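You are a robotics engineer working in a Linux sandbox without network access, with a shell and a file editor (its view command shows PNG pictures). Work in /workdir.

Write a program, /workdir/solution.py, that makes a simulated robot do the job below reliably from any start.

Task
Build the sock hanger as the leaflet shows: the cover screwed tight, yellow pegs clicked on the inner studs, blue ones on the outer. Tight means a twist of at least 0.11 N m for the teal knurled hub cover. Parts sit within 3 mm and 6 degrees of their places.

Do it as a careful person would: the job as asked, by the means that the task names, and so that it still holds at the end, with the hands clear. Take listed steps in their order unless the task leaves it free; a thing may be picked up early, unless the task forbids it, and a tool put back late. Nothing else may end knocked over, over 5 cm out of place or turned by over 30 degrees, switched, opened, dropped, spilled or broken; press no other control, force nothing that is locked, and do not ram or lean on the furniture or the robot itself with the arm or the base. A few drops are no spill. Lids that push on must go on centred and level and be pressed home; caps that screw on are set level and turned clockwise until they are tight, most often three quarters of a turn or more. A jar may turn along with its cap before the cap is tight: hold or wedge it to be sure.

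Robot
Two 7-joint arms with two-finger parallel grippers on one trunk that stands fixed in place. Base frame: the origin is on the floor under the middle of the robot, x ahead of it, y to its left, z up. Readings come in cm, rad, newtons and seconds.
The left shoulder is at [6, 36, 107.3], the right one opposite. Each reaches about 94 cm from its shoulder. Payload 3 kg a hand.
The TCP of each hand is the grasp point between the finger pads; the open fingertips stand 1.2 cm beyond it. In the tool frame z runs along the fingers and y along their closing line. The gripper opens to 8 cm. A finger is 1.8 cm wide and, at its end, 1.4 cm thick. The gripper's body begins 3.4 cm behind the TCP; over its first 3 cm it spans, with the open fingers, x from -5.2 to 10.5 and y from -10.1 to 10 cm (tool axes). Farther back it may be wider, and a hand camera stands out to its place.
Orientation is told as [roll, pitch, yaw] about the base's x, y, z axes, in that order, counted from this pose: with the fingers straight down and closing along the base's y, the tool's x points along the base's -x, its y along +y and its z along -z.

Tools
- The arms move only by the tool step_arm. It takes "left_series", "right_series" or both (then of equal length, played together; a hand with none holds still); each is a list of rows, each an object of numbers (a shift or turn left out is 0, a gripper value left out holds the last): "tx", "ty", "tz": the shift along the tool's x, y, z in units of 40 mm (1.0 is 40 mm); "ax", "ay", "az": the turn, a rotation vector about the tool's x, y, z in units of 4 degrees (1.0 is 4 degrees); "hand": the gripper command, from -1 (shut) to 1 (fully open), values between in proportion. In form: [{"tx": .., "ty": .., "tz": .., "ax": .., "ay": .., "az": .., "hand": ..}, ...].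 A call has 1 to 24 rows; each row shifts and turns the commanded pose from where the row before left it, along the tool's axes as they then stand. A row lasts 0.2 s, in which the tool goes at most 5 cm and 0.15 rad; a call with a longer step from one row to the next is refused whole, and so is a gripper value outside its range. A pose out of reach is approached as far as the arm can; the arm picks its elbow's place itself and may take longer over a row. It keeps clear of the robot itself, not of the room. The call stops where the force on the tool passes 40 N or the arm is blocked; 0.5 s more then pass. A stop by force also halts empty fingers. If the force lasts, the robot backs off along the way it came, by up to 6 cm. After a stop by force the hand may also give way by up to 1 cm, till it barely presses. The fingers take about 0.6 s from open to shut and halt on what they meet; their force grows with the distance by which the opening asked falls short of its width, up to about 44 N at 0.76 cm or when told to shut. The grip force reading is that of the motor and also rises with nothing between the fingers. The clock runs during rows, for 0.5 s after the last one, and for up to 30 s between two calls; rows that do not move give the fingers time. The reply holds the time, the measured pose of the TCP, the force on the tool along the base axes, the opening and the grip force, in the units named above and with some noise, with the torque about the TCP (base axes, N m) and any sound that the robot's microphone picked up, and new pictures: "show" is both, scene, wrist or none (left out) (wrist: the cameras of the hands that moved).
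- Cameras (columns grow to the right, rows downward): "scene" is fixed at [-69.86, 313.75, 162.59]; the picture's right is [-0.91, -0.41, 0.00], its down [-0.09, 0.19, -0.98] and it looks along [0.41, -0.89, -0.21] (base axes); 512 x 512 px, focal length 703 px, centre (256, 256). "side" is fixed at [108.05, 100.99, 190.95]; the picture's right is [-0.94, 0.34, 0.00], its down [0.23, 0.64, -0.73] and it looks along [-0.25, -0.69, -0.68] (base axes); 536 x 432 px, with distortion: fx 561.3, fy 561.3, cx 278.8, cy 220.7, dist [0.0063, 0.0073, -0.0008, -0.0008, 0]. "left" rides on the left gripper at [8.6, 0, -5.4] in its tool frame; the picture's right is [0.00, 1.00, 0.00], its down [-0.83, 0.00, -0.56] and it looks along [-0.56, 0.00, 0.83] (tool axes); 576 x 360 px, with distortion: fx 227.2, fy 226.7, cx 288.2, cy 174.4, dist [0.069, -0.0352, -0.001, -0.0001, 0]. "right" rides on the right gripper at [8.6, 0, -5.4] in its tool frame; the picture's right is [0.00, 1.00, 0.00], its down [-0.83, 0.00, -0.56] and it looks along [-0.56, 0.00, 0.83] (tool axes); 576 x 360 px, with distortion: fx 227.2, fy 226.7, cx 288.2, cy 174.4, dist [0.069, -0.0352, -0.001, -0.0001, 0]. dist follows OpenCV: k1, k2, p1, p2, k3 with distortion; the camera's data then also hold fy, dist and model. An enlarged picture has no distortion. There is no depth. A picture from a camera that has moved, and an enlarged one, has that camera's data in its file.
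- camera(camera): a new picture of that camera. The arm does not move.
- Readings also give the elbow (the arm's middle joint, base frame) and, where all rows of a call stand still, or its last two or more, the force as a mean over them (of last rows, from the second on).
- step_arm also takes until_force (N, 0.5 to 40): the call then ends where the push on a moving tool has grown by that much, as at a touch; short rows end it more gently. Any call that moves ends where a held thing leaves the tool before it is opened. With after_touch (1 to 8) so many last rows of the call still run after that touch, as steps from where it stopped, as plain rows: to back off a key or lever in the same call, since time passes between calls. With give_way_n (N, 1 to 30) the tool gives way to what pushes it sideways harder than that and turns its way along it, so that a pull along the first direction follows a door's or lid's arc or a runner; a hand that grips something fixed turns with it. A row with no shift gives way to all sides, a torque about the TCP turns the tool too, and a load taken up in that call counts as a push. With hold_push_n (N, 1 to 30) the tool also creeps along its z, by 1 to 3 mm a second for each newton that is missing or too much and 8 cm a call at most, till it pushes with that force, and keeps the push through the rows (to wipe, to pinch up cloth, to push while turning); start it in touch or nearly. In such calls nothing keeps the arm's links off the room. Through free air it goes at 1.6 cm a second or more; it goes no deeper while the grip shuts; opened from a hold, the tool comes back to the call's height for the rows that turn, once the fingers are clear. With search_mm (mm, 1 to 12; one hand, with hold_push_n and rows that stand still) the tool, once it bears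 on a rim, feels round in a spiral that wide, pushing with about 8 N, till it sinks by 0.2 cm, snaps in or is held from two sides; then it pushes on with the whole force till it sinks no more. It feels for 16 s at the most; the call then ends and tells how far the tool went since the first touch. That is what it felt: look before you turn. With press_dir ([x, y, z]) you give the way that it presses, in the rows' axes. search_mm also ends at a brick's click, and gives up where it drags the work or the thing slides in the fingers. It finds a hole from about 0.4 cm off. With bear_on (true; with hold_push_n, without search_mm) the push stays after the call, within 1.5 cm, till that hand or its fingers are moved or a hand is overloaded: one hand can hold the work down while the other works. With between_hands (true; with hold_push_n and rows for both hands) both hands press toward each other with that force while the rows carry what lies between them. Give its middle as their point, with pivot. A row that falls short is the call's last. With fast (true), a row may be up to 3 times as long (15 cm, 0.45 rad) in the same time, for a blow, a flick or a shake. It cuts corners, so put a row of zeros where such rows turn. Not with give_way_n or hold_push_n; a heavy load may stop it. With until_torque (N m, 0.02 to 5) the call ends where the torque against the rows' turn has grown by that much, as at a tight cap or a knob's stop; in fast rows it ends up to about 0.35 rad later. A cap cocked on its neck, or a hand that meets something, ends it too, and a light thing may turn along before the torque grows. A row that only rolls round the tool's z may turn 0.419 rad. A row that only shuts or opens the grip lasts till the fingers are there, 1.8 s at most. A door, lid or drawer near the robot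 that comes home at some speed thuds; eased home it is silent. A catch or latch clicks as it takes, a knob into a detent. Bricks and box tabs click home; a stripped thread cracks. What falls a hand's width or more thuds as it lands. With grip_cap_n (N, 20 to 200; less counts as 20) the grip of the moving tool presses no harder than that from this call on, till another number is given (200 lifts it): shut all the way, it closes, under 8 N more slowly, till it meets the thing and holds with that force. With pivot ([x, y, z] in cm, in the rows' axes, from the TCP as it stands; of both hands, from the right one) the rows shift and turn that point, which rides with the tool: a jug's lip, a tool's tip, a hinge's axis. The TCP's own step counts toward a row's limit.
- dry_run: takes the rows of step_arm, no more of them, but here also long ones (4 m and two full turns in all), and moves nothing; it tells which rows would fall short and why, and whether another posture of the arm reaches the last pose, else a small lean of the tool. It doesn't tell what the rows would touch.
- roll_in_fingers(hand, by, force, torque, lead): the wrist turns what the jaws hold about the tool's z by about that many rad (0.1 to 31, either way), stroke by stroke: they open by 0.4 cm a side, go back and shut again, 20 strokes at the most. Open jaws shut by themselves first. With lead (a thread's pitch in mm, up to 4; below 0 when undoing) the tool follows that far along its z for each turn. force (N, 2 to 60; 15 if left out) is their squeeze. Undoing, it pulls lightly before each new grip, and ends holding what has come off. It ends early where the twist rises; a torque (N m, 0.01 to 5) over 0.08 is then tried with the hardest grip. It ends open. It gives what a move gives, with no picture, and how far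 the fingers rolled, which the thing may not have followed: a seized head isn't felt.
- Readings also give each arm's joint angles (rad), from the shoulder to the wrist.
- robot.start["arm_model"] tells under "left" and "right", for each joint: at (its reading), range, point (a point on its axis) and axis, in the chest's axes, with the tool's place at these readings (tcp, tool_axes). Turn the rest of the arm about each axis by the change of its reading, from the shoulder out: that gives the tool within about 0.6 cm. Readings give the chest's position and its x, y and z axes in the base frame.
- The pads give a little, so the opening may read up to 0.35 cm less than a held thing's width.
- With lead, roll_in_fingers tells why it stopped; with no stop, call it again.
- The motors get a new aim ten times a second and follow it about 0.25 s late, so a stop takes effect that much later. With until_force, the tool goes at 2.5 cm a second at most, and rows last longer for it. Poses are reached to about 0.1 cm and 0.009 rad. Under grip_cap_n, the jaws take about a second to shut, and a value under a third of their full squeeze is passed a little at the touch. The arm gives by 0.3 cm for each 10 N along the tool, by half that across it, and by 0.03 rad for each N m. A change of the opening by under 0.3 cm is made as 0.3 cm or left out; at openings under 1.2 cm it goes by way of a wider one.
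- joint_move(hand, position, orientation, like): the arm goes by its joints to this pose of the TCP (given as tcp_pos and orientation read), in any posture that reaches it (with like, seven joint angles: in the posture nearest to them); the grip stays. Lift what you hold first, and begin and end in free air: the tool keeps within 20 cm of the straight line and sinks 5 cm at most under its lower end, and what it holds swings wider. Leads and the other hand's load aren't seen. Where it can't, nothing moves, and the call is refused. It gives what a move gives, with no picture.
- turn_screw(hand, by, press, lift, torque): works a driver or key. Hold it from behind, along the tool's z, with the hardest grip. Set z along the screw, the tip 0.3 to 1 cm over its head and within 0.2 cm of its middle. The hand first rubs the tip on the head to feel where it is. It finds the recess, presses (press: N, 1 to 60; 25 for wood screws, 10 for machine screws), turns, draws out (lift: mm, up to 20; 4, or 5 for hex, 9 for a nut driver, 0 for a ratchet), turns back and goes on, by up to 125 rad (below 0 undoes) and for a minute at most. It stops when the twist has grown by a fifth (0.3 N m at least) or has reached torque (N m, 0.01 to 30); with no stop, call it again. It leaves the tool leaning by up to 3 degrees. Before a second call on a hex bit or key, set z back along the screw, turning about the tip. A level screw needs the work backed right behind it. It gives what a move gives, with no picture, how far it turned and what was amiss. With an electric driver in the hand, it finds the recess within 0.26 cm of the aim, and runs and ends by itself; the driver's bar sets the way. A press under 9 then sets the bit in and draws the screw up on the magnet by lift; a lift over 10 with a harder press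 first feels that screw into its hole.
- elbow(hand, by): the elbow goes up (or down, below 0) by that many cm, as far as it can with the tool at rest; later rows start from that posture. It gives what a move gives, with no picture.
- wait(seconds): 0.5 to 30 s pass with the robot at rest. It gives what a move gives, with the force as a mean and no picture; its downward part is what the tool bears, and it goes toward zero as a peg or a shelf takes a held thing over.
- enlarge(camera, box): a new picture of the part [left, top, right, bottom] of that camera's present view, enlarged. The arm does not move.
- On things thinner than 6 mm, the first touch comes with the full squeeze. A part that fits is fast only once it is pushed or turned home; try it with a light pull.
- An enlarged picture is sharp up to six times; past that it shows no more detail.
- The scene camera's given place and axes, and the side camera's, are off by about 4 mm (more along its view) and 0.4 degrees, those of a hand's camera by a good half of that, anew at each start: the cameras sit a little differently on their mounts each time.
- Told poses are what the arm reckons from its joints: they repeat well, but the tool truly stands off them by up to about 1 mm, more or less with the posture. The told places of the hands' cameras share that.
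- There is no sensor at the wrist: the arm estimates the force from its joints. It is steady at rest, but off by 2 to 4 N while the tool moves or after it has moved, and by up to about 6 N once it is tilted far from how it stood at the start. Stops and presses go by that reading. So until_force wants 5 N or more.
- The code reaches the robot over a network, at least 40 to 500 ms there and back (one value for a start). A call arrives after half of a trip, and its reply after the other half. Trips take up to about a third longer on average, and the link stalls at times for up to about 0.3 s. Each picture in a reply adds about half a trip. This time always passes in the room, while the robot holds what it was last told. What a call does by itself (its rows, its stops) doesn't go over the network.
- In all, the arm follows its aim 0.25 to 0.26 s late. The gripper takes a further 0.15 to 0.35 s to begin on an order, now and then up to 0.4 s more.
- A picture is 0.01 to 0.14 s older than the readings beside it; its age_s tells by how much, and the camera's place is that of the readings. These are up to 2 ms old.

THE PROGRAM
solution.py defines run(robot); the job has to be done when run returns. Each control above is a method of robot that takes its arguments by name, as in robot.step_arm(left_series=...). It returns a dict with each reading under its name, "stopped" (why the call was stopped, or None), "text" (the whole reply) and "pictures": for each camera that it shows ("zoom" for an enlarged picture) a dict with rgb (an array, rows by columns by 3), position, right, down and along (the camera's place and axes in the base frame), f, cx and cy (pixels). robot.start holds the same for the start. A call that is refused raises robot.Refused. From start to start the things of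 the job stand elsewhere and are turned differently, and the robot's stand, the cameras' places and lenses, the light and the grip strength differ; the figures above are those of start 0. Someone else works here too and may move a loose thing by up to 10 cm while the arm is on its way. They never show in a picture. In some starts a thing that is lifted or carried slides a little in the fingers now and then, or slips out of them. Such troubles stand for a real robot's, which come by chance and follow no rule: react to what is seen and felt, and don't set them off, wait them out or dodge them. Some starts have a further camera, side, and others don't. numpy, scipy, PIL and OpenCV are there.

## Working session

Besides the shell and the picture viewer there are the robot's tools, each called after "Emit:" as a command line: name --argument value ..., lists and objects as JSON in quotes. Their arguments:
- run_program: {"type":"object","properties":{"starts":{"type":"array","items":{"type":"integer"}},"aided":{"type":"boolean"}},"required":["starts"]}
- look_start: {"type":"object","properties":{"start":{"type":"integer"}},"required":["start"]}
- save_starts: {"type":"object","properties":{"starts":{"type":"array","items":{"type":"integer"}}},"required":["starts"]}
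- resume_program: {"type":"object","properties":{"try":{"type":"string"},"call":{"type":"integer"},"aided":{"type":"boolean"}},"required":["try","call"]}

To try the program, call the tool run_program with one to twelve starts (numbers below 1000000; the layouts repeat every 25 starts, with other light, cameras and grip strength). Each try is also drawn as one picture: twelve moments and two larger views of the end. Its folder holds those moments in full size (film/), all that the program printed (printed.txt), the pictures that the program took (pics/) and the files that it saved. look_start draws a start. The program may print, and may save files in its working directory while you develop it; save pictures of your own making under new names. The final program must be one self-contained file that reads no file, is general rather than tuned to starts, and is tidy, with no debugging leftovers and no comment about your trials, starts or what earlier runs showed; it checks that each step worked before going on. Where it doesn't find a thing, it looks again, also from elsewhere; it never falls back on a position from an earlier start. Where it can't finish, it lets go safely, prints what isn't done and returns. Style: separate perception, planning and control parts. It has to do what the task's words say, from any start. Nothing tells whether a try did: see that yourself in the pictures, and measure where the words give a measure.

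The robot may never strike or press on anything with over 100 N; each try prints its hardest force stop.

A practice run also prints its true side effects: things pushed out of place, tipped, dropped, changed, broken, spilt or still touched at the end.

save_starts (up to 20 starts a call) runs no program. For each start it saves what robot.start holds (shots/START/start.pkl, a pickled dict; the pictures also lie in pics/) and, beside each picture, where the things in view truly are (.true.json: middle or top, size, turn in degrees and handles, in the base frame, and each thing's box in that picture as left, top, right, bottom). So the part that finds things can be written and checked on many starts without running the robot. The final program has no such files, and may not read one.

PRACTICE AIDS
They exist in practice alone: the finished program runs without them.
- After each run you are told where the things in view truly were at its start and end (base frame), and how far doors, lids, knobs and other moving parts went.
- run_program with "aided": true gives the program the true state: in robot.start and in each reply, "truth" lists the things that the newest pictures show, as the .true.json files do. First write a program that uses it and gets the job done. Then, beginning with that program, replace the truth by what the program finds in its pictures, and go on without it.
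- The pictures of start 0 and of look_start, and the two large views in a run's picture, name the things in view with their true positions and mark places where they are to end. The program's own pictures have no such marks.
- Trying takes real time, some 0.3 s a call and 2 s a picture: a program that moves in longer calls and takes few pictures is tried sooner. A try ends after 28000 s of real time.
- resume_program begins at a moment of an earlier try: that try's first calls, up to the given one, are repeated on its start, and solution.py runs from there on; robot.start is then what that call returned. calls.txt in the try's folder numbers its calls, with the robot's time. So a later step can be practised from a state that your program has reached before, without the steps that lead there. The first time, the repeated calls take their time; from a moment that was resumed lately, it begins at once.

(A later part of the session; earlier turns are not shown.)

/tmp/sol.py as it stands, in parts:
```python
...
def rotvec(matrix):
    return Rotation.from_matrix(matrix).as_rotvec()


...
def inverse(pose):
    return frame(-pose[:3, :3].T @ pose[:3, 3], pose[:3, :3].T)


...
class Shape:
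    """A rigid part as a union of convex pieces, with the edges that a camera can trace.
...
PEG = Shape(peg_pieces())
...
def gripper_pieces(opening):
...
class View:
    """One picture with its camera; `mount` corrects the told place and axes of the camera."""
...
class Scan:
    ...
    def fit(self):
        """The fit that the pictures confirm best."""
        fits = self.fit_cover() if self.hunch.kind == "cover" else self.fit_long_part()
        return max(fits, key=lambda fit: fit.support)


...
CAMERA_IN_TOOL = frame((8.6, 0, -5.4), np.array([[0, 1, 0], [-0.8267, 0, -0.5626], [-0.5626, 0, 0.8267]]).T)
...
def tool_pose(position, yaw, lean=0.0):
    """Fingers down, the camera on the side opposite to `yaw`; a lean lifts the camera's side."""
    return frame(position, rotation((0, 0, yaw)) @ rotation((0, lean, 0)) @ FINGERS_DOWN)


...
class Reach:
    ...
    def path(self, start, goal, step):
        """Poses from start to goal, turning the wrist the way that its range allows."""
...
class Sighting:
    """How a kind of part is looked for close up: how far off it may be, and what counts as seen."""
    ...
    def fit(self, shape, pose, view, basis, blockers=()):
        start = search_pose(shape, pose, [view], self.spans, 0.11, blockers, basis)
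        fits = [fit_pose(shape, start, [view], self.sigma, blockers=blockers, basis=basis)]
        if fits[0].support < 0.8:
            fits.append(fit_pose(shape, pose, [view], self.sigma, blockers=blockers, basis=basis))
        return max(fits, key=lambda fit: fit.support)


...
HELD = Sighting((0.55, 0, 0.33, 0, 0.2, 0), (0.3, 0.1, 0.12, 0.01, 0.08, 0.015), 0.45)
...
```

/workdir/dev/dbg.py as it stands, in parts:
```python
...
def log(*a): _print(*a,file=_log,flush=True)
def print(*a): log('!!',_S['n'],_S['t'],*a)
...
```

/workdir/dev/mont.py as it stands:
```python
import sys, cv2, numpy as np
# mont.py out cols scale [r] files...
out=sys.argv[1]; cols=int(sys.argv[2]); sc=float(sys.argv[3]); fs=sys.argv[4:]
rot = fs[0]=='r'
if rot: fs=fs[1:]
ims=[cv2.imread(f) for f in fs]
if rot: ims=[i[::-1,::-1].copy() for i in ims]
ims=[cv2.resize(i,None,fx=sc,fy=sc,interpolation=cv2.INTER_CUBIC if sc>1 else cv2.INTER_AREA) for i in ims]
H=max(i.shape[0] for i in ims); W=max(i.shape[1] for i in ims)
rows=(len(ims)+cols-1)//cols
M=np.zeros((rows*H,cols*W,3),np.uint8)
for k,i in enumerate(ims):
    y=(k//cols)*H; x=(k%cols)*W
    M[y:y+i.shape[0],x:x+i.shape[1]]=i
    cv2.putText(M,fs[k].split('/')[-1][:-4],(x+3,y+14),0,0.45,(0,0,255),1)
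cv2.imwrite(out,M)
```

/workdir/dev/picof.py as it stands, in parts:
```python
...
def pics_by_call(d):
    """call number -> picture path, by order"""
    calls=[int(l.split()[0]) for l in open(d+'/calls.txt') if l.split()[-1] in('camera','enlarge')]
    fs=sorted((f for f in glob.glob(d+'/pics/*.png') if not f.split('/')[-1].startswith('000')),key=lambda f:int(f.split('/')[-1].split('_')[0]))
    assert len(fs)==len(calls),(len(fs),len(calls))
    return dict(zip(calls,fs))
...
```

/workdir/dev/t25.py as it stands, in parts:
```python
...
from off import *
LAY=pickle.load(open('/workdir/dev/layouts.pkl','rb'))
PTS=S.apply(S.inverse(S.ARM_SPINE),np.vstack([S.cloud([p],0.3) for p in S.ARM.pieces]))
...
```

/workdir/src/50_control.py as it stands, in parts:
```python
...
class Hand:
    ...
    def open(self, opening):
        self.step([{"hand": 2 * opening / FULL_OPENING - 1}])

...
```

```bash
cd /workdir && ls runs/035_start744/ | head -50; grep -h "FIT.*held peg" runs/03[015]_*/log.txt | awk '{split($5,a,"="); print a[2]}' | sort -n | head -40 | tr '\n' ' '; echo; grep -h "FIT.*held" runs/03[015]_*/log.txt | awk '{split($5,a,"="); if (a[2]<0.7) print}' | cut -c1-200; cat src/35_fit.py
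```

```text
bench0145.pkl
calls.txt
film
film.png
log.txt
ov0057_arm.jpg
ov0074_arm.jpg
ov0088_arm.jpg
ov0119_scan0.jpg
ov0119_scan1.jpg
ov0119_scan2.jpg
ov0126_arm.jpg
ov0139_arm.jpg
ov0162_arm.jpg
ov0182_cover.jpg
ov0228_hanger.jpg
ov0249_peg.jpg
ov0263_peg.jpg
ov0295_peg.jpg
ov0309_peg.jpg
ov0323_peg.jpg
ov0352_peg.jpg
ov0393_peg.jpg
ov0407_peg.jpg
ov0420_peg.jpg
ov0430_peg.jpg
ov0440_peg.jpg
ov0495_peg.jpg
ov0517_peg.jpg
ov0560_peg.jpg
ov0573_peg.jpg
ov0584_peg.jpg
ov0601_scan0.jpg
ov0601_scan1.jpg
ov0601_scan2.jpg
ov0630_peg.jpg
ov0645_peg.jpg
ov0682_scan0.jpg
ov0682_scan1.jpg
ov0682_scan2.jpg
ov0715_peg.jpg
ov0740_peg.jpg
ov0785_peg.jpg
pics
printed.txt
scan0119.pkl
scan0601.pkl
scan0682.pkl
solution.py
survey0010.pkl
0.33 0.35 0.45 0.46 0.47 0.47 0.47 0.47 0.48 0.48 0.49 0.49 0.50 0.51 0.53 0.53 0.55 0.55 0.55 0.56 0.58 0.58 0.58 0.59 0.59 0.60 0.61 0.62 0.62 0.63 0.63 0.64 0.64 0.64 0.64 0.65 0.66 0.66 0.66 0.68 
  FIT 501 held peg s=0.59 n=528 at=[70.51 10.02 77.77 71.86] d=[-0.04  0.05 -0.01  0.14  0.36 -0.1 ]
  FIT 516 held peg s=0.35 n=510 at=[71.04  9.82 78.02 72.18] d=[-0.62 -0.03 -0.36  0.02 -0.72  0.02]
  FIT 814 held peg s=0.55 n=521 at=[ 75.2   -4.66  77.71 120.44] d=[ 0.07 -0.05  0.01 -0.21  1.05 -0.05]
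  FIT 532 held peg s=0.63 n=514 at=[ 74.04 -10.9   77.6  118.07] d=[ 0.02  0.02 -0.02  0.49 -0.11 -0.1 ]
  FIT 255 held peg s=0.58 n=529 at=[ 72.75  -3.33  78.01 124.39] d=[-0.05 -0.09 -0.   -0.3  -0.38  0.08]
  FIT 672 held peg s=0.47 n=489 at=[ 77.13  -5.96  77.22 123.77] d=[-0.21 -0.02  0.34 -0.2  -0.89 -0.02]
  FIT 685 held peg s=0.53 n=524 at=[ 76.69  -6.24  77.6  124.23] d=[-0.02 -0.01 -0.02 -0.26  1.48  0.02]
  FIT 353 held peg s=0.64 n=513 at=[ 62.16   9.68  77.44 126.22] d=[ 0.03 -0.05  0.01 -0.33 -0.1   0.  ]
  FIT 635 held peg s=0.68 n=519 at=[ 58.92  21.38  77.77 123.68] d=[ 0.01  0.02 -0.01  0.44 -0.61  0.01]
  FIT 409 held peg s=0.45 n=490 at=[65.7  -0.31 77.37 74.95] d=[-0.22 -0.02  0.33 -0.15 -0.25  0.  ]
  FIT 423 held peg s=0.65 n=535 at=[65.88 -0.45 77.83 74.95] d=[ 0.27 -0.06 -0.2  -0.31 -5.   -0.02]
  FIT 611 held peg s=0.58 n=515 at=[ 61.06  20.92  77.67 118.82] d=[ 0.09 -0.09  0.01 -0.39 -0.31  0.14]
  FIT 285 held peg s=0.47 n=505 at=[ 63.27  13.51  77.51 136.15] d=[ 0.32  0.01  0.07  0.14 -0.28  0.04]
  FIT 515 held peg s=0.64 n=524 at=[ 63.8   11.8   77.81 121.82] d=[-0.01 -0.12  0.   -0.32 -0.49  0.02]
  FIT 624 held peg s=0.55 n=523 at=[60.51 -8.11 77.88 58.19] d=[ 0.09  0.   -0.01 -0.3  -0.36  0.03]
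  FIT 350 held peg s=0.62 n=514 at=[ 71.42   2.39  77.7  121.91] d=[ 0.08 -0.    0.04  0.28 -0.56 -0.01]
  FIT 342 held peg s=0.53 n=507 at=[ 70.31  -5.98  77.38 111.7 ] d=[ 0.06 -0.04  0.01 -0.17 -2.81 -0.06]
  FIT 413 held peg s=0.69 n=526 at=[71.78  8.87 77.55 57.04] d=[-0.07  0.13 -0.03  0.37 -0.01 -0.09]
  FIT 385 held peg s=0.47 n=528 at=[63.21 -6.01 77.65 69.45] d=[-0.06  0.05 -0.04  0.04  3.14  0.02]
  FIT 370 held peg s=0.61 n=516 at=[ 70.23  -4.36  77.37 113.11] d=[-0.07 -0.03  0.11 -0.28 -5.92 -0.03]
  FIT 429 held peg s=0.68 n=538 at=[ 76.17  -0.96  77.41 139.66] d=[-0.04 -0.03  0.   -0.31  0.85 -0.  ]
  FIT 309 held peg s=0.62 n=525 at=[70.09  9.97 77.53 66.81] d=[-0.04  0.    0.02 -0.3  -4.87 -0.09]
  FIT 393 held peg s=0.66 n=542 at=[62.28 -5.25 78.02 54.3 ] d=[-0.51 -0.01 -0.35 -0.17  4.68  0.14]
  FIT 407 held peg s=0.60 n=480 at=[61.62 -5.85 78.08 52.52] d=[ 0.11  0.04 -0.36  0.14 -6.98 -0.12]
  FIT 420 held peg s=0.58 n=481 at=[61.4  -5.35 78.1  53.52] d=[ 0.58  0.04 -0.34  0.13 -4.26 -0.12]
  FIT 430 held peg s=0.63 n=452 at=[60.96 -5.63 78.06 55.47] d=[ 0.18 -0.01 -0.22  0.12  1.54 -0.05]
  FIT 440 held peg s=0.33 n=378 at=[61.02 -5.03 78.24 62.42] d=[ 0.27  0.02 -0.25 -0.01 -1.15 -0.05]
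  FIT 517 held peg s=0.48 n=516 at=[ 73.44 -11.5   77.34 114.05] d=[ 0.64 -0.04  0.36 -0.07 -0.05  0.01]
  FIT 560 held peg s=0.46 n=543 at=[ 71.33 -11.95  77.72 107.24] d=[-0.03 -0.03 -0.04  0.14  2.39 -0.01]
  FIT 630 held peg s=0.55 n=522 at=[ 64.01  16.09  78.08 105.15] d=[  0.04  -0.01  -0.32  -0.05 -12.47   0.11]
  FIT 645 held peg s=0.64 n=546 at=[ 63.48  15.95  78.06 103.73] d=[ 0.52  0.02 -0.36  0.24 -2.87  0.15]
  FIT 715 held peg s=0.64 n=536 at=[ 63.85  16.23  78.09 103.67] d=[-0.13  0.01 -0.34  0.22 -3.35  0.03]
  FIT 785 held peg s=0.50 n=510 at=[ 71.52 -11.8   77.3  110.  ] d=[ 0.7   0.08  0.38  0.09 -0.29  0.01]
  FIT 377 held peg s=0.47 n=546 at=[61.21 -5.22 78.02 69.84] d=[-0.13  0.05 -0.34  0.06 10.6   0.02]
  FIT 402 held peg s=0.66 n=529 at=[ 75.08  -4.39  77.72 125.84] d=[ 0.04 -0.03 -0.13 -0.42  2.47  0.02]
  FIT 433 held peg s=0.48 n=497 at=[ 59.33  20.46  77.6  123.34] d=[ 0.1  -0.    0.02  0.06 -0.78 -0.06]
  FIT 445 held peg s=0.69 n=484 at=[ 58.79  19.89  77.39 123.93] d=[-0.53 -0.06  0.15 -0.19 13.46 -0.12]
  FIT 390 held peg s=0.51 n=532 at=[ 61.61  16.02  78.23 126.28] d=[ 0.46 -0.11 -0.31 -0.16 -2.54  0.  ]
  FIT 270 held peg s=0.49 n=497 at=[64.73  0.15 77.39 66.76] d=[-0.33  0.08  0.33  0.02  0.29  0.03]
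  FIT 334 held peg s=0.56 n=530 at=[  59.93    6.41   77.72 -173.61] d=[ 0.11 -0.03 -0.09 -0.3  -0.95  0.07]
  FIT 387 held peg s=0.66 n=528 at=[ 77.99  -5.65  77.4  129.21] d=[-0.11  0.09  0.3   0.49  0.6   0.07]
  FIT 398 held peg s=0.59 n=522 at=[63.63 -9.53 77.37 75.94] d=[-0.1   0.06  0.13  0.23  0.39 -0.07]
  FIT 519 held peg s=0.49 n=499 at=[ 76.39  -6.27  77.57 129.31] d=[-0.01  0.   -0.    0.12 -0.44  0.06]
class Fit:
    """A fitted pose; `support` is the share of the part's visible edges that the picture confirms."""

    def __init__(self, pose, support, count):
        self.pose, self.support, self.count = pose, support, count


ON_TABLE = (2.0, 2.0, 0.03, 0.0, 0.0, 0.3)
ROUND = (2.0, 2.0, 0.03, 0.0, 0.0, 0.0)
STAGES = (0.3, 0.2, 0.12, 0.07, 0.04, 0.03)


def match_edges(shape, pose, view, reach, blockers=()):
    """Own-frame edge points with their pixels, normals, offsets to the image edges and weights."""
    points, tangents = shape.trace(view, pose, blockers, spacing=4.0)[2:]
    if len(points) == 0:
        return None
    pixels, across, along = edge_normals(view, pose, points, tangents)
    reach = max(reach * view.scale(apply(pose, points.mean(0))), 1.6)
    offset, strength = find_edges(view, pixels, across, along, reach)
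    return points, pixels, across, offset, np.clip((strength - 1.5) / 6, 0, 1), reach


def robust_step(slopes, offsets, weights, widths, drift, sigma):
    """The parameter step that best explains the offsets, under a Gaussian prior."""
    step = np.zeros(len(sigma))
    for _ in range(5):
        weight = weights / (1 + ((offsets - slopes @ step) / widths) ** 2) ** 2 / (20 + 10 * widths ** 2)
        step = np.linalg.solve(slopes.T @ (slopes * weight[:, None]) + np.diag(sigma ** -2.0),
                               slopes.T @ (weight * offsets) - drift / sigma ** 2)
    return step


def fit_pose(shape, start, views, sigma=ON_TABLE, stages=STAGES, blockers=(), basis=np.eye(4)):
    """Refines a pose on image edges; sigma is the freedom along and about the axes of a basis in the part's frame."""
    sigma = np.array(sigma, float)
    free = np.flatnonzero(sigma)
    twist = np.zeros(6)

    def moved(change):
        return start @ basis @ twist_frame(change) @ inverse(basis)

    for reach in stages:
        rows = []
        for view in views:
            found = match_edges(shape, moved(twist), view, reach, blockers)
            if found:
                points, pixels, across, offset, weight, width = found
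                slopes = [((view.project(apply(moved(twist + 1e-4 * np.eye(6)[k]), points)) - pixels) * across).sum(1)
                          for k in free]
                rows.append((np.array(slopes).T / 1e-4, offset, weight, np.full(len(offset), 0.5 * width)))
        if not rows:
            return Fit(start, 0.0, 0)
        twist[free] += robust_step(*map(np.concatenate, zip(*rows)), twist[free], sigma[free])
    return rate_pose(shape, moved(twist), views, blockers)


def rate_pose(shape, pose, views, blockers=()):
    hits = []
    for view in views:
        found = match_edges(shape, pose, view, 0.12, blockers)
        if found:
            hits.append(found[4] * (np.abs(found[3]) < max(0.4 * found[5], 1.0)))
    hits = np.concatenate(hits) if hits else np.zeros(0)
    return Fit(pose, float(hits.mean()) if len(hits) else 0.0, len(hits))


def edge_scores(shape, start, view, changes, step, blockers):
    """How well the picture's edges bear out the part at each of some small changes of its pose."""
    points, tangents = shape.trace(view, start, blockers, spacing=6.0)[2:]
    if len(points) < 10:
        return np.zeros(len(changes))
    pick = np.linspace(0, len(points) - 1, min(len(points), 300)).astype(int)
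    points, tangents = points[pick], tangents[pick]
    across = edge_normals(view, start, points, tangents)[1].astype(np.float32)
    blur = max(0.5 * step * view.scale(apply(start, points.mean(0))), 0.7)
    image = cv2.GaussianBlur(even_tones(view.light), (0, 0), blur)
    slope_u, slope_v = (cv2.Sobel(image, cv2.CV_32F, a, b) * (blur / 8) for a, b in ((1, 0), (0, 1)))
    scores = []
    for poses in np.array_split(start @ changes, 1 + len(changes) // 500):
        pixels = view.project(points @ poses[:, :3, :3].transpose(0, 2, 1) + poses[:, None, :3, 3])
        du, dv = view.sample(pixels, slope_u), view.sample(pixels, slope_v)
        square = np.linalg.norm(du * across[:, :1] + dv * across[:, 1:], axis=2)
        skew = np.linalg.norm(du * across[:, 1:] - dv * across[:, :1], axis=2)
        scores.append((np.maximum(square - skew, 0) / (square + 10)).mean(1))
    return np.concatenate(scores)


def search_pose(shape, start, views, spans, step, blockers=(), basis=np.eye(4), lever=5.0):
    """The best pose on a grid round the start; spans are half widths along and about the axes of the basis."""
    twists = grid(*(np.linspace(-span, span, 2 * math.ceil(span * (1 if k < 3 else lever) / step) + 1)
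                    for k, span in enumerate(spans)))
    changes = basis @ np.array([twist_frame(twist) for twist in twists]) @ inverse(basis)
    scores = sum(edge_scores(shape, start, view, changes, step, blockers) for view in views)
    return start @ changes[(scores - 1e-6 * np.abs(twists).sum(1)).argmax()]


def fit_mount(shape, poses, views, mount):
    """The camera's error on its mount, and the part's pose, from several views of one resting part."""
    count = len(views)
    sigma = np.array([0.3] * 3 + [0.004] * 3 + [3.0, 3.0, 3.0, 0.5] + [0.03] * (3 * count))
    start = poses[0]
    state = np.concatenate([mount, np.zeros(4 + 3 * count)])

    def arrange(values, k):
        views[k].remount(values[:6])
        return shifted(start @ flat_frame(*values[6:10]), *values[10 + 3 * k:13 + 3 * k])

    for stage, reach in enumerate((0.06, 0.08, 0.06, 0.04, 0.03, 0.03)):
        rows = []
        for k, view in enumerate(views):
            pose = arrange(state, k)
            points, pixels, across, offset, weight, width = match_edges(shape, pose if stage else poses[k], view, reach)
            target = pixels + offset[:, None] * across
            pixels = view.project(apply(pose, points))
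            slopes = []
            for nudge in 1e-4 * np.eye(len(state)):
                nudged = apply(arrange(state + nudge, k), points)
                slopes.append(((view.project(nudged) - pixels) * across).sum(1) / 1e-4)
            rows.append((np.array(slopes).T, ((target - pixels) * across).sum(1), weight,
                         np.full(len(offset), 0.5 * width if stage else 15.0)))
        state += robust_step(*map(np.concatenate, zip(*rows)), state, sigma)
    for view in views:
        view.remount(state[:6])
    return state[:6], start @ flat_frame(*state[6:10])
```

```bash
cd /workdir && python3 - <<'E'
import glob,re
out=[]
for f in sorted(glob.glob('runs/03[015]_*/log.txt')):
    for l in open(f):
        m=re.match(r'\s+FIT (\d+) held peg s=([\d.]+)',l)
        if m and float(m[2])<0.565: out.append((f.replace('log.txt','ov%04d_peg.jpg'%int(m[1])),m[2]))
for o in out: print(o)
open('/tmp/files.txt','w').write(' '.join(o[0] for o in out))
E
python3 dev/mont.py /tmp/m1.png 4 0.5 $(cat /tmp/files.txt)
```

```text
('runs/030_start700/ov0516_peg.jpg', '0.35')
('runs/030_start700/ov0814_peg.jpg', '0.55')
('runs/030_start710/ov0672_peg.jpg', '0.47')
('runs/030_start710/ov0685_peg.jpg', '0.53')
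('runs/031_start723/ov0409_peg.jpg', '0.45')
('runs/031_start728/ov0285_peg.jpg', '0.47')
('runs/031_start731/ov0624_peg.jpg', '0.55')
('runs/035_start741/ov0342_peg.jpg', '0.53')
('runs/035_start742/ov0385_peg.jpg', '0.47')
('runs/035_start744/ov0440_peg.jpg', '0.33')
('runs/035_start744/ov0517_peg.jpg', '0.48')
('runs/035_start744/ov0560_peg.jpg', '0.46')
('runs/035_start744/ov0630_peg.jpg', '0.55')
('runs/035_start744/ov0785_peg.jpg', '0.50')
('runs/035_start746/ov0377_peg.jpg', '0.47')
('runs/035_start746/ov0433_peg.jpg', '0.48')
('runs/035_start747/ov0390_peg.jpg', '0.51')
('runs/035_start748/ov0270_peg.jpg', '0.49')
('runs/035_start748/ov0334_peg.jpg', '0.56')
('runs/035_start755/ov0519_peg.jpg', '0.49')
```

View /tmp/m1.png

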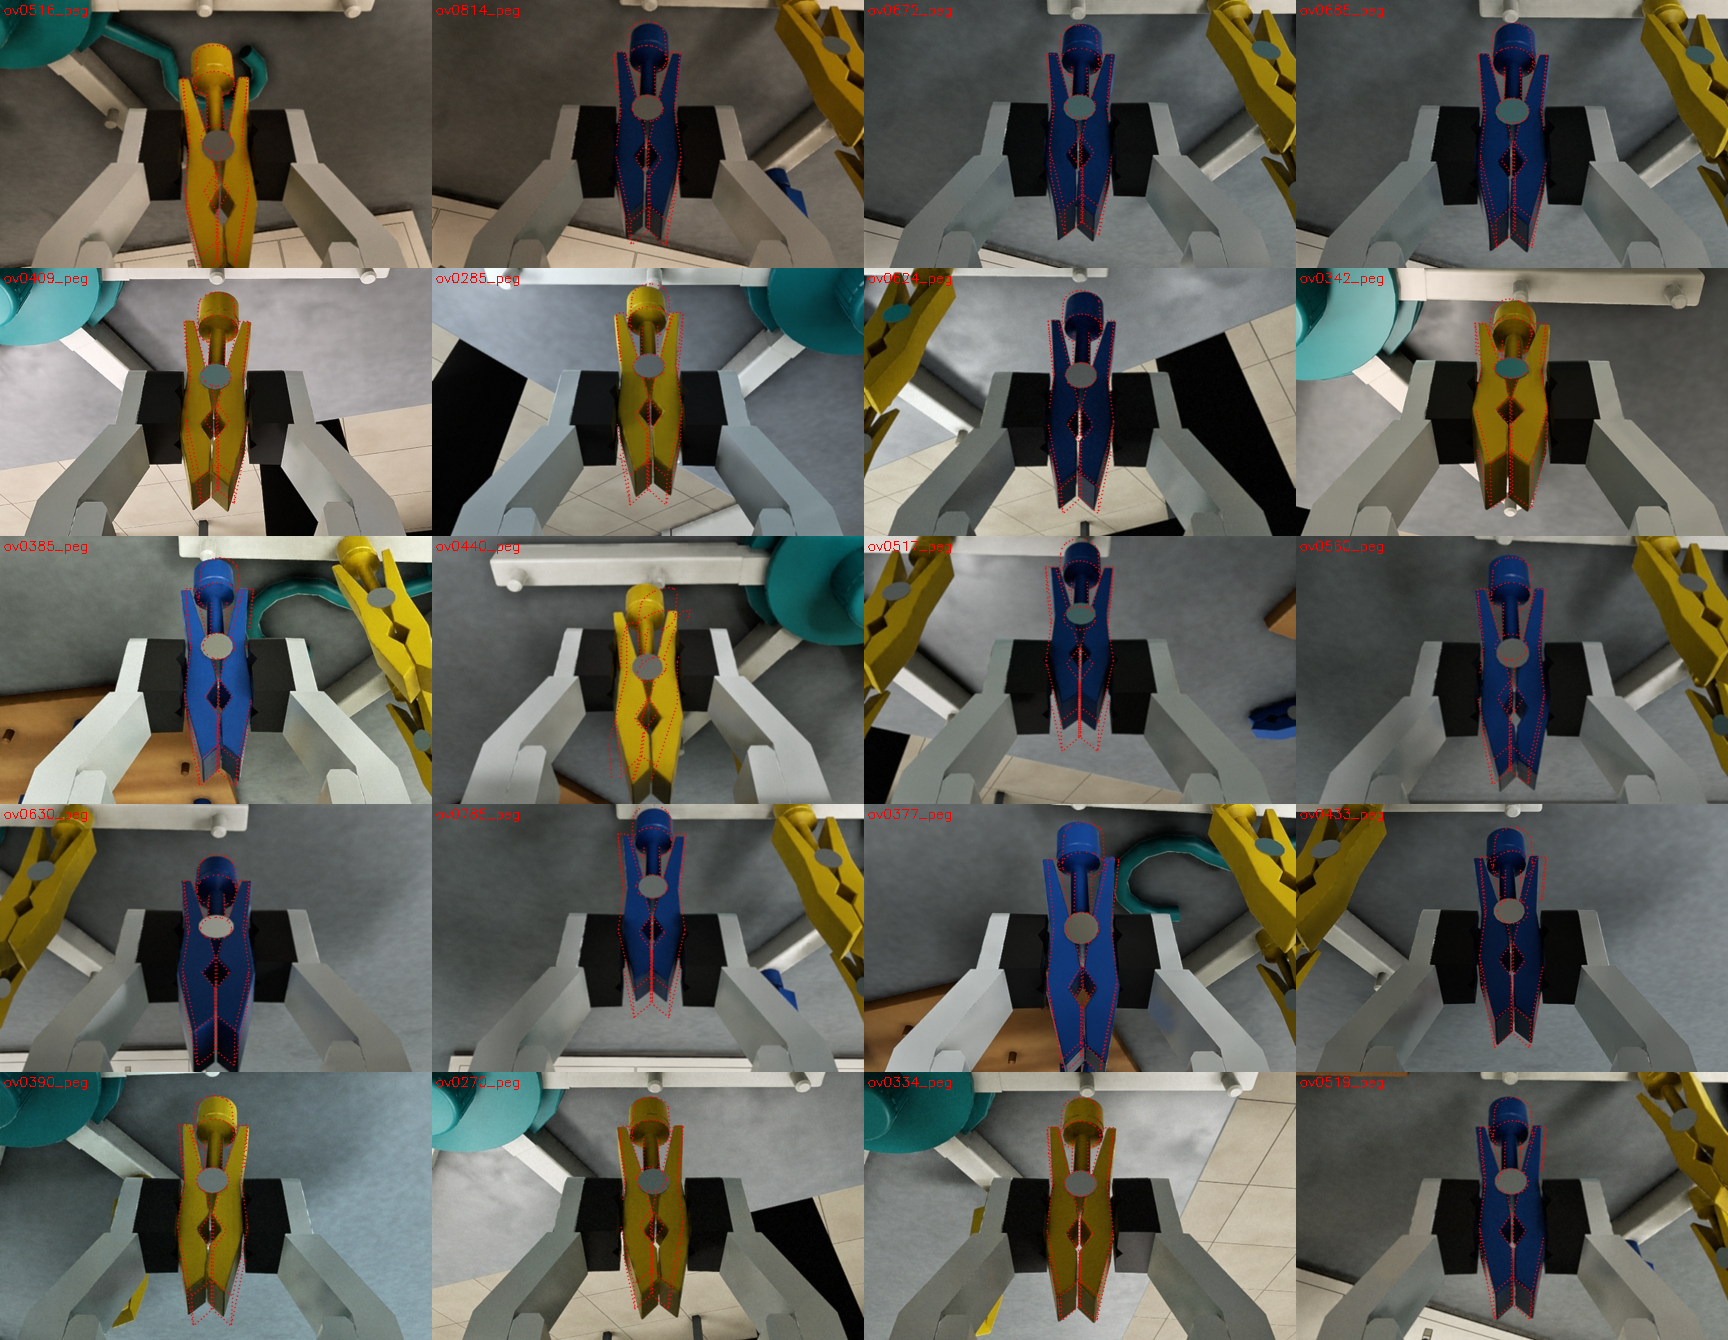

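```bash
cd /workdir && cat dev/picof.py; cat dev/t30.py | head -50; cat src/30_view.py; nproc
```

```text
import glob,json,re
def pics_by_call(d):
    """call number -> picture path, by order"""
    calls=[int(l.split()[0]) for l in open(d+'/calls.txt') if l.split()[-1] in('camera','enlarge')]
    fs=sorted((f for f in glob.glob(d+'/pics/*.png') if not f.split('/')[-1].startswith('000')),key=lambda f:int(f.split('/')[-1].split('_')[0]))
    assert len(fs)==len(calls),(len(fs),len(calls))
    return dict(zip(calls,fs))
def truth_by_call(d):
    return {r['n']:r['truth'] for r in map(json.loads,open(d+'/truth.jsonl'))}
import sys,json,time; sys.path.insert(0,'/tmp')
from sol import *
def view(n,d='runs/033_start805/pics/'):
    p=json.load(open(f'{d}{n}_zoom.json')); p['rgb']=cv2.imread(f'{d}{n}_zoom.png')[...,::-1]; return View(p)
for n,px in ((267,(287,50)),(282,(287,50)),(310,(305,120)),(376,(287,60)),(384,(278,140)),(462,(287,60))):
    v=view(n)
    ray=v.pose[:3,:3]@np.append((np.array(px)-v.centre)/v.focal,1); p=v.position+ray*(75.4-v.position[2])/ray[2]
    yaw=math.atan2(v.pose[1,0],v.pose[0,0])
    s=search_pose(PEG,flat_frame(*p,yaw),[v],(0.8,0.8,0.5,0.1,0.1,0),0.15)
    f=fit_pose(PEG,s,[v],(1,1,1,.1,.1,.2)); t=time.time()
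    out=[]
    for a in (0,5,10,15,20,30,45,60,75,90):
        g=SEATED['yellow'].fit(PEG,f.pose@flat_frame(0,0,0,math.radians(a)),v,np.eye(4)); out.append(f"{a}:{g.support:.2f}/{math.degrees(gap(f.pose,g.pose)[1]):.0f}")
    print(n,round(f.support,2),*out,round(time.time()-t,1))
# ============================================================================
# Perception
# ============================================================================

GAMMA = 2.0


def even_tones(light):
    """Light on a scale on which edges in shadow count as much as bright ones."""
    return 22 * np.sqrt(255 * light ** (1 / GAMMA) + 8.0)


class View:
    """One picture with its camera; `mount` corrects the told place and axes of the camera."""

    def __init__(self, picture, mount=np.zeros(6), blockers=()):
        self.rgb = np.ascontiguousarray(picture["rgb"])
        self.told = frame(picture["position"], np.array([picture[k] for k in ("right", "down", "along")]).T)
        self.focal = np.array([picture["f"], picture.get("fy", picture["f"])], float)
        self.centre = np.array([picture["cx"], picture["cy"]], float) - 0.5
        self.dist = np.array(picture["dist"], float) if "dist" in picture else None
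        self.size = np.array(self.rgb.shape[1::-1])
        self.blockers = list(blockers)
        self.light = cv2.GaussianBlur((self.rgb.astype(np.float32) / 255) ** GAMMA, (0, 0), 0.8)
        self.remount(mount)

    def remount(self, mount):
        self.pose = self.told @ twist_frame(mount)
        self.position = self.pose[:3, 3]

    def tints(self):
        """The same picture in pure colours, free of shading and shadows."""
        view, tones = copy.copy(self), self.light ** (1 / GAMMA) + 0.02
        view.light = (1.5 * tones / tones.sum(2, keepdims=True)) ** GAMMA
        return view

    def local(self, points):
        return (points - self.position) @ self.pose[:3, :3]

    def project(self, points):
        local = self.local(np.asarray(points, float))
        depth = np.maximum(local[..., 2], 0.5)
        x, y = local[..., 0] / depth, local[..., 1] / depth
        if self.dist is not None:
            k1, k2, p1, p2, k3 = self.dist
            r2 = np.minimum(x * x + y * y, 2.4)
            gain = 1 + r2 * (k1 + r2 * (k2 + r2 * k3))
            x, y = (x * gain + 2 * p1 * x * y + p2 * (r2 + 2 * x * x),
                    y * gain + p1 * (r2 + 2 * y * y) + 2 * p2 * x * y)
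        return np.stack([x, y], -1) * self.focal + self.centre

    def covers(self, points, border=4):
        pixels = self.project(points)
        return (self.local(points)[..., 2] > 1) & ((pixels > border) & (pixels < self.size - 1 - border)).all(-1)

    def scale(self, point):
        """Pixels per cm at that point."""
        return self.focal[0] / max(self.local(np.asarray(point, float))[2], 1.0)

    def sample(self, pixels, image=None):
        """Colours at an (n, m, 2) array of pixels."""
        pixels = pixels.astype(np.float32)
        return cv2.remap(self.light if image is None else image, pixels[..., 0], pixels[..., 1],
                         cv2.INTER_LINEAR, borderMode=cv2.BORDER_REPLICATE)


def edge_normals(view, pose, points, tangents):
    """Pixels of own-frame points, and the unit vectors across and along their edges."""
    pixels = view.project(apply(pose, points))
    along = view.project(apply(pose, points + 0.01 * tangents)) - pixels
    along /= np.linalg.norm(along, axis=1, keepdims=True) + 1e-9
    return pixels, along[:, ::-1] * (1, -1), along


def find_edges(view, pixels, across, along, reach):
    """For each pixel the offset to the best image edge within reach, and that edge's strength."""
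    span = int(math.ceil(reach * 1.5)) + 4
    steps = np.arange(-span, span + 1)
    line = pixels[:, None] + steps[None, :, None] * across[:, None]
    light = sum(view.sample(line + k * along[:, None]) for k in (-2.5, -1.25, 0, 1.25, 2.5)) / 5
    rows = np.arange(len(pixels))
    strength, slope = (np.linalg.norm(p[:, 2:] - p[:, :-2], axis=2) / 2 for p in (even_tones(light), light))
    middle = strength[:, 2:-2]
    peak = (middle >= strength[:, 1:-3]) & (middle >= strength[:, 3:-1])
    merit = np.where(peak, middle, 0) * np.exp(-(steps[3:-3] / reach) ** 2)
    best = merit.argmax(1) + 2
    found = np.where(merit.max(1) > 0, strength[rows, best], 0.0)
    best += slope[rows[:, None], best[:, None] + (-1, 0, 1)].argmax(1) - 1
    left, middle, right = (slope[rows, best + k] for k in (-1, 0, 1))
    fine = np.clip(0.5 * (left - right) / np.minimum(left - 2 * middle + right, -1e-7), -0.5, 0.5)
    return steps[best + 1] + fine, found


2
```

```bash
cd /workdir && cat src/*.py > /tmp/sol.py && cat > dev/heldset.py <<'E'
import sys,json,time,re,glob,pickle; sys.path.insert(0,'/tmp'); sys.path.insert(0,'/workdir/dev')
from sol import *
from picof import pics_by_call
def cases(pattern,kind='peg'):
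    for d in sorted(glob.glob(pattern)):
        try: pics=pics_by_call(d)
        except AssertionError: continue
        mounts={}; w={}
        for l in open(d+'/log.txt'):
            m=re.match(r'\s+MOUNT (\w+) (\[[^\]]*\])',l)
            if m: mounts[m[1]]=np.array(json.loads(m[2]))/[1,1,1,100,100,100]
            m=re.match(r'\s+TOOK (\w+) (\w+) spoke \S+ grip \[([^\]]*)\]',l)
            if m: side=m[2]; g=np.array(m[3].split(),float); k=0
            m=re.match(r'\s+\d+ t=\S+ ([lr])\d+ .* w=(\S+)',l)
            if m: w[m[1]]=float(m[2])
            m=re.match(r'\s+FIT (\d+) held (\w+) s=([\d.]+)',l)
            if m and m[2]==kind:
                yield dict(d=d,n=int(m[1]),s=float(m[3]),pic=pics[int(m[1])],mount=mounts[side],grip=g,width=w[side[0]],k=k); k+=1
def load(c):
    p=json.load(open(c['pic'].replace('.png','.json'))); p['rgb']=cv2.imread(c['pic'])[...,::-1]
    v=View(p,c['mount']); v.tool=v.told@inverse(CAMERA_IN_TOOL); v.blockers=[(Shape(screens=gripper_pieces(c['width'])),v.tool)]
    g=c['grip']; yaw=round(g[3]/(math.pi/2))*math.pi/2
    return v,inverse(tool_pose(g[:3],yaw,g[4]))
def tw(p): return np.concatenate([p[:3,3],np.degrees(rotvec(p[:3,:3]))])
E
cat > dev/t32.py <<'E'
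import sys; sys.path.insert(0,'/workdir/dev')
from heldset import *
np.set_printoptions(precision=2,suppress=True,linewidth=200)
cs=[c for c in cases('runs/03[015]_*') if c['s']<0.72]
V1=Sighting((0.55,0,0.33,0,0.2,0),(0.3,0.1,0.3,0.05,0.08,0.015),0.45)
V2=Sighting((0.55,0,1.3,0.045,0.2,0),(0.3,0.1,0.3,0.05,0.08,0.015),0.45)
for c in cs:
    v,held=load(c); out=[]
    for S in (HELD,V1,V2):
        t=time.time(); f=S.fit(PEG,v.tool@held,v,inverse(held)); h=inverse(v.tool)@f.pose
        out.append(f"{f.support:.2f} sock{h[:3,3]-held[:3,3]} {time.time()-t:.1f}s")
    print(c['d'][-12:],c['n'],c['k'],c['width'],c['s'],'|',' | '.join(out),tw(h@inverse(held)),flush=True)
E
python3 dev/t32.py
```

```text
030_start700 501 0 1.69 0.59 | 0.67 sock[ 0.02 -0.    0.01] 0.2s | 0.83 sock[-0.01 -0.12  0.11] 0.1s | 0.83 sock[-0.02 -0.12  0.12] 2.2s [-0.1   0.02  0.13  1.65  0.96  0.02]
030_start700 516 1 1.84 0.35 | 0.39 sock[-0.59 -0.01 -0.38] 0.2s | 0.74 sock[-0.22 -0.07 -0.69] 0.2s | 0.93 sock[ 0.08 -0.12 -1.07] 2.3s [ 0.17  0.06 -1.07  2.2  -1.09 -0.01]
030_start700 814 0 1.69 0.55 | 0.52 sock[0.18 0.   0.  ] 0.2s | 0.93 sock[-0.06  0.13  0.19] 0.1s | 0.93 sock[-0.04  0.14  0.17] 2.3s [-0.13 -0.06  0.18 -2.38  0.99  0.1 ]
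030_start702 532 0 1.7 0.63 | 0.62 sock[-0.04 -0.    0.  ] 0.2s | 0.91 sock[-0.02 -0.12  0.03] 0.1s | 0.90 sock[-0.   -0.12  0.  ] 2.1s [-0.03  0.03  0.    1.81  0.33 -0.17]
030_start707 255 0 1.69 0.58 | 0.84 sock[-0.09  0.01 -0.01] 0.2s | 0.95 sock[-0.07  0.08 -0.  ] 0.1s | 0.96 sock[-0.07  0.08 -0.  ] 1.9s [-0.06 -0.04 -0.   -1.52 -0.14  0.13]
030_start710 672 0 1.67 0.47 | 0.54 sock[ 0.14 -0.   -0.01] 0.2s | 0.92 sock[-0.02  0.13  0.1 ] 0.1s | 0.92 sock[-0.02  0.13  0.09] 1.9s [-0.02 -0.05  0.1  -2.17  0.04  0.  ]
030_start710 685 1 1.67 0.53 | 0.69 sock[-0.1   0.03  0.21] 0.2s | 0.94 sock[-0.01  0.12  0.09] 0.1s | 0.94 sock[-0.01  0.12  0.09] 2.0s [-0.03 -0.04  0.09 -1.93  0.17 -0.02]
030_start712 663 0 1.7 0.71 | 0.74 sock[-0.02 -0.02  0.02] 0.2s | 0.91 sock[ 0.01 -0.09  0.01] 0.1s | 0.91 sock[ 0.02 -0.09 -0.  ] 2.0s [ 0.06  0.04  0.01  1.64 -0.55 -0.02]
030_start716 353 0 1.68 0.64 | 0.85 sock[ 0.03  0.03 -0.  ] 0.2s | 0.92 sock[0.01 0.11 0.05] 0.1s | 0.91 sock[0.01 0.11 0.05] 2.0s [-0.   -0.02  0.05 -1.62  0.15 -0.03]
031_start719 459 0 1.69 0.7 | 0.80 sock[-0.05 -0.07  0.12] 0.1s | 0.91 sock[-0.04 -0.13  0.07] 0.1s | 0.92 sock[-0.04 -0.13  0.07] 2.1s [ 0.    0.01  0.07  1.68 -0.46 -0.03]
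031_start722 635 0 1.68 0.68 | 0.72 sock[ 0.09 -0.03  0.02] 0.2s | 0.91 sock[ 0.11 -0.11  0.05] 0.1s | 0.89 sock[ 0.09 -0.11  0.08] 2.1s [ 0.04  0.02  0.08  1.61  0.63 -0.16]
031_start723 409 0 1.69 0.45 | 0.51 sock[-0.01 -0.   -0.  ] 0.2s | 0.92 sock[ 0.02  0.14 -0.06] 0.1s | 0.93 sock[-0.03  0.14  0.01] 2.3s [-0.01 -0.05  0.02 -2.3  -0.3   0.04]
031_start723 423 1 1.71 0.65 | 0.65 sock[-0.48  0.01  0.09] 0.2s | 0.93 sock[-0.38  0.11 -0.04] 0.1s | 0.93 sock[-0.38  0.11 -0.04] 2.0s [ 0.07 -0.04 -0.01 -1.8  -5.48 -0.15]
031_start723 611 0 1.69 0.58 | 0.58 sock[ 0.02  0.   -0.  ] 0.2s | 0.92 sock[-0.03  0.13  0.07] 0.1s | 0.94 sock[-0.03  0.13  0.06] 2.0s [-0.03 -0.04  0.06 -2.05 -0.01 -0.02]
031_start724 726 0 1.7 0.7 | 0.68 sock[-0.1   0.04  0.21] 0.2s | 0.93 sock[-0.04  0.13  0.1 ] 0.2s | 0.91 sock[-0.03  0.13  0.08] 2.4s [-0.1  -0.02  0.08 -1.83  0.9   0.07]
031_start728 285 0 1.65 0.47 | 0.51 sock[ 0.21 -0.06  0.05] 0.2s | 0.92 sock[-0.08 -0.21  0.29] 0.1s | 0.93 sock[-0.1  -0.22  0.33] 2.0s [-0.05 -0.02  0.33  2.4  -0.58 -0.09]
031_start731 515 0 1.68 0.64 | 0.63 sock[-0.01  0.   -0.  ] 0.2s | 0.93 sock[-0.02  0.12  0.04] 0.2s | 0.93 sock[ 0.    0.12 -0.  ] 2.2s [ 0.04 -0.04  0.   -1.92 -0.41  0.04]
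031_start731 624 0 1.68 0.55 | 0.66 sock[-0.26  0.02  0.24] 0.2s | 0.90 sock[-0.18  0.11  0.13] 0.1s | 0.89 sock[-0.18  0.11  0.13] 2.5s [-0.15 -0.04  0.13 -1.78 -0.33  0.13]
031_start737 350 0 1.68 0.62 | 0.68 sock[ 0.02 -0.01 -0.01] 0.2s | 0.91 sock[-0.   -0.11  0.02] 0.1s | 0.91 sock[-0.   -0.11  0.02] 2.5s [ 0.02  0.02  0.02  1.66 -0.31  0.11]
035_start741 342 3 1.7 0.53 | 0.51 sock[-1.29  0.04  0.24] 0.2s | 0.74 sock[-1.17  0.1   0.11] 0.2s | 0.87 sock[-1.06  0.13 -0.04] 2.5s [  0.05  -0.03   0.09  -1.92 -13.68  -0.01]
035_start741 413 0 1.7 0.69 | 0.82 sock[ 0.04 -0.03  0.01] 0.2s | 0.89 sock[ 0.03 -0.08  0.04] 0.1s | 0.89 sock[ 0.02 -0.08  0.04] 2.4s [0.01 0.03 0.05 1.43 0.13 0.04]
035_start742 385 1 1.71 0.47 | 0.58 sock[ 0.03  0.01 -0.02] 0.2s | 0.90 sock[ 0.1  -0.1  -0.01] 0.1s | 0.92 sock[ 0.14 -0.11 -0.07] 2.1s [-0.04  0.05 -0.06  1.9   2.22  0.09]
035_start743 370 1 1.73 0.61 | 0.67 sock[-0.6   0.02  0.08] 0.2s | 0.91 sock[-0.52  0.12 -0.06] 0.2s | 0.92 sock[-0.52  0.12 -0.07] 2.3s [ 0.09 -0.02 -0.02 -1.67 -7.39 -0.02]
035_start743 429 1 1.73 0.68 | 0.52 sock[-0.02  0.   -0.01] 0.2s | 0.92 sock[ 0.14  0.17 -0.09] 0.1s | 0.92 sock[ 0.16  0.17 -0.11] 2.1s [ 0.04 -0.03 -0.1  -2.45  1.4   0.09]
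035_start744 309 1 1.71 0.62 | 0.59 sock[-0.48 -0.   -0.  ] 0.2s | 0.93 sock[-0.37  0.13 -0.13] 0.1s | 0.93 sock[-0.36  0.13 -0.13] 2.3s [ 0.08 -0.04 -0.11 -2.14 -5.34  0.  ]
035_start744 323 2 1.74 0.71 | 0.59 sock[-0.61 -0.01 -0.03] 0.2s | 0.91 sock[-0.54  0.13 -0.18] 0.2s | 0.93 sock[-0.53  0.13 -0.19] 2.3s [ 0.11 -0.05 -0.14 -2.18 -7.84 -0.01]
035_start744 393 1 1.77 0.66 | 0.80 sock[-0.17  0.01 -0.39] 0.2s | 0.92 sock[-0.12  0.04 -0.47] 0.2s | 0.92 sock[-0.07  0.04 -0.53] 2.4s [-0.27 -0.02 -0.53 -0.83  2.35  0.04]
035_start744 407 2 1.83 0.6 | 0.39 sock[-1.27 -0.03 -0.45] 0.2s | 0.46 sock[-0.95  0.   -0.68] 0.2s | 0.87 sock[-0.35 -0.02 -1.15] 2.0s [ 0.2   0.03 -1.12  0.61 -6.65 -0.01]
035_start744 420 3 1.86 0.58 | 0.32 sock[-1.18  0.01 -0.41] 0.2s | 0.52 sock[-0.83 -0.02 -0.67] 0.2s | 0.89 sock[-0.31 -0.09 -1.24] 1.9s [ 0.29  0.08 -1.2   2.06 -7.34  0.12]
035_start744 430 4 1.86 0.63 | 0.34 sock[-1.18  0.01 -0.42] 0.2s | 0.41 sock[-1.01 -0.06 -0.55] 0.2s | 0.85 sock[-0.3  -0.04 -1.19] 2.1s [ 0.09  0.04 -1.17  1.05 -4.73  0.09]
035_start744 440 5 1.86 0.33 | 0.29 sock[-1.23  0.01 -0.39] 0.2s | 0.37 sock[-1.06  0.05 -0.53] 0.2s | 0.85 sock[-0.23 -0.06 -1.24] 1.9s [ 0.09  0.05 -1.22  1.35 -3.93  0.16]
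035_start744 517 0 1.53 0.48 | 0.47 sock[ 0.48 -0.    0.34] 0.2s | 0.60 sock[0.26 0.08 0.51] 0.2s | 0.92 sock[-0.2   0.09  1.24] 2.2s [-0.2   0.    1.24 -1.07 -0.08  0.09]
035_start744 560 1 1.71 0.46 | 0.55 sock[ 0.28 -0.04 -0.08] 0.2s | 0.92 sock[ 0.51 -0.12 -0.18] 0.2s | 0.92 sock[ 0.54 -0.12 -0.24] 2.1s [-0.08  0.05 -0.19  2.02  7.59  0.03]
035_start744 630 1 1.83 0.55 | 0.57 sock[-1.1  -0.01 -0.39] 0.2s | 0.53 sock[-1.05  0.04 -0.43] 0.2s | 0.64 sock[-0.9   0.03 -0.63] 1.9s [  0.19  -0.01  -0.56  -0.43 -13.41   0.07]
035_start744 645 2 1.83 0.64 | 0.59 sock[-1.08  0.01 -0.39] 0.2s | 0.57 sock[-1.04  0.01 -0.44] 0.2s | 0.63 sock[-0.85  0.01 -0.7 ] 2.2s [  0.27   0.01  -0.62   0.08 -13.66  -0.03]
035_start744 715 1 1.77 0.64 | 0.69 sock[-0.37 -0.02 -0.3 ] 0.2s | 0.87 sock[-0.22 -0.1  -0.46] 0.1s | 0.91 sock[-0.18 -0.1  -0.53] 2.1s [ 0.22  0.05 -0.55  1.85 -4.9   0.01]
035_start744 785 0 1.53 0.5 | 0.51 sock[ 0.74 -0.02  0.37] 0.2s | 0.51 sock[0.76 0.07 0.47] 0.2s | 0.93 sock[0.06 0.08 1.24] 2.0s [-0.17  0.    1.26 -0.95  2.85  0.13]
035_start745 443 0 1.67 0.7 | 0.75 sock[-0.01 -0.    0.1 ] 0.2s | 0.92 sock[0.03 0.09 0.06] 0.2s | 0.91 sock[0.03 0.1  0.06] 2.3s [ 0.07 -0.04  0.06 -1.63 -0.52  0.01]
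035_start746 377 1 1.77 0.47 | 0.49 sock[ 0.87  0.01 -0.42] 0.2s | 0.94 sock[ 1.03 -0.14 -0.61] 0.1s | 0.95 sock[ 1.05 -0.13 -0.69] 2.1s [ 0.43  0.05 -0.64  2.26  7.7  -0.05]
035_start746 402 1 1.72 0.66 | 0.67 sock[ 0.25 -0.01 -0.22] 0.2s | 0.91 sock[ 0.26  0.1  -0.2 ] 0.1s | 0.92 sock[ 0.25  0.1  -0.18] 2.0s [ 0.05 -0.05 -0.17 -1.86  2.5  -0.02]
035_start746 433 0 1.69 0.48 | 0.39 sock[-0.09  0.02  0.33] 0.2s | 0.91 sock[-0.08 -0.21  0.17] 0.1s | 0.91 sock[-0.08 -0.21  0.17] 2.1s [-0.11  0.04  0.18  2.97  0.4  -0.15]
035_start746 445 1 1.69 0.69 | 0.79 sock[ 0.65  0.03 -0.08] 0.2s | 0.94 sock[ 0.72  0.08 -0.13] 0.1s | 0.94 sock[ 0.72  0.08 -0.13] 2.0s [-0.2  -0.05 -0.04 -1.51 11.29  0.1 ]
035_start747 390 0 1.67 0.51 | 0.46 sock[-0.11 -0.02  0.33] 0.2s | 0.93 sock[-0.01  0.17  0.11] 0.1s | 0.93 sock[0.03 0.17 0.05] 2.2s [ 0.05 -0.06  0.06 -2.79 -0.29 -0.03]
035_start748 270 0 1.71 0.49 | 0.52 sock[-0.13  0.01  0.14] 0.2s | 0.91 sock[ 0.07 -0.14 -0.02] 0.1s | 0.90 sock[ 0.08 -0.14 -0.04] 2.1s [ 0.12  0.06 -0.03  2.44 -0.48 -0.  ]
035_start748 334 1 1.71 0.56 | 0.54 sock[0.06 0.01 0.01] 0.2s | 0.93 sock[ 0.07  0.14 -0.06] 0.1s | 0.93 sock[ 0.04  0.14 -0.02] 2.1s [ 0.02 -0.03 -0.02 -2.07  0.24  0.14]
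035_start749 387 0 1.69 0.66 | 0.63 sock[ 0.05 -0.    0.02] 0.2s | 0.91 sock[ 0.05 -0.11  0.07] 0.2s | 0.91 sock[ 0.05 -0.11  0.07] 2.4s [ 0.03  0.03  0.07  1.76  0.37 -0.15]
035_start755 398 0 1.69 0.59 | 0.64 sock[-0.07  0.02  0.  ] 0.2s | 0.81 sock[-0.05 -0.08  0.06] 0.1s | 0.87 sock[-0.03 -0.08  0.02] 2.0s [-0.05  0.05  0.02  1.59  0.31  0.05]
035_start755 408 1 1.69 0.71 | 0.69 sock[-0.1   0.01  0.01] 0.2s | 0.85 sock[-0.   -0.08  0.01] 0.1s | 0.91 sock[ 0.04 -0.09 -0.08] 2.1s [ 0.1   0.05 -0.08  1.65 -0.73  0.1 ]
035_start755 519 0 1.66 0.49 | 0.63 sock[0.03 0.01 0.02] 0.2s | 0.89 sock[-0.02 -0.1   0.16] 0.1s | 0.89 sock[ 0.02 -0.1   0.1 ] 2.1s [-0.03  0.05  0.11  1.79  0.65 -0.17]
```

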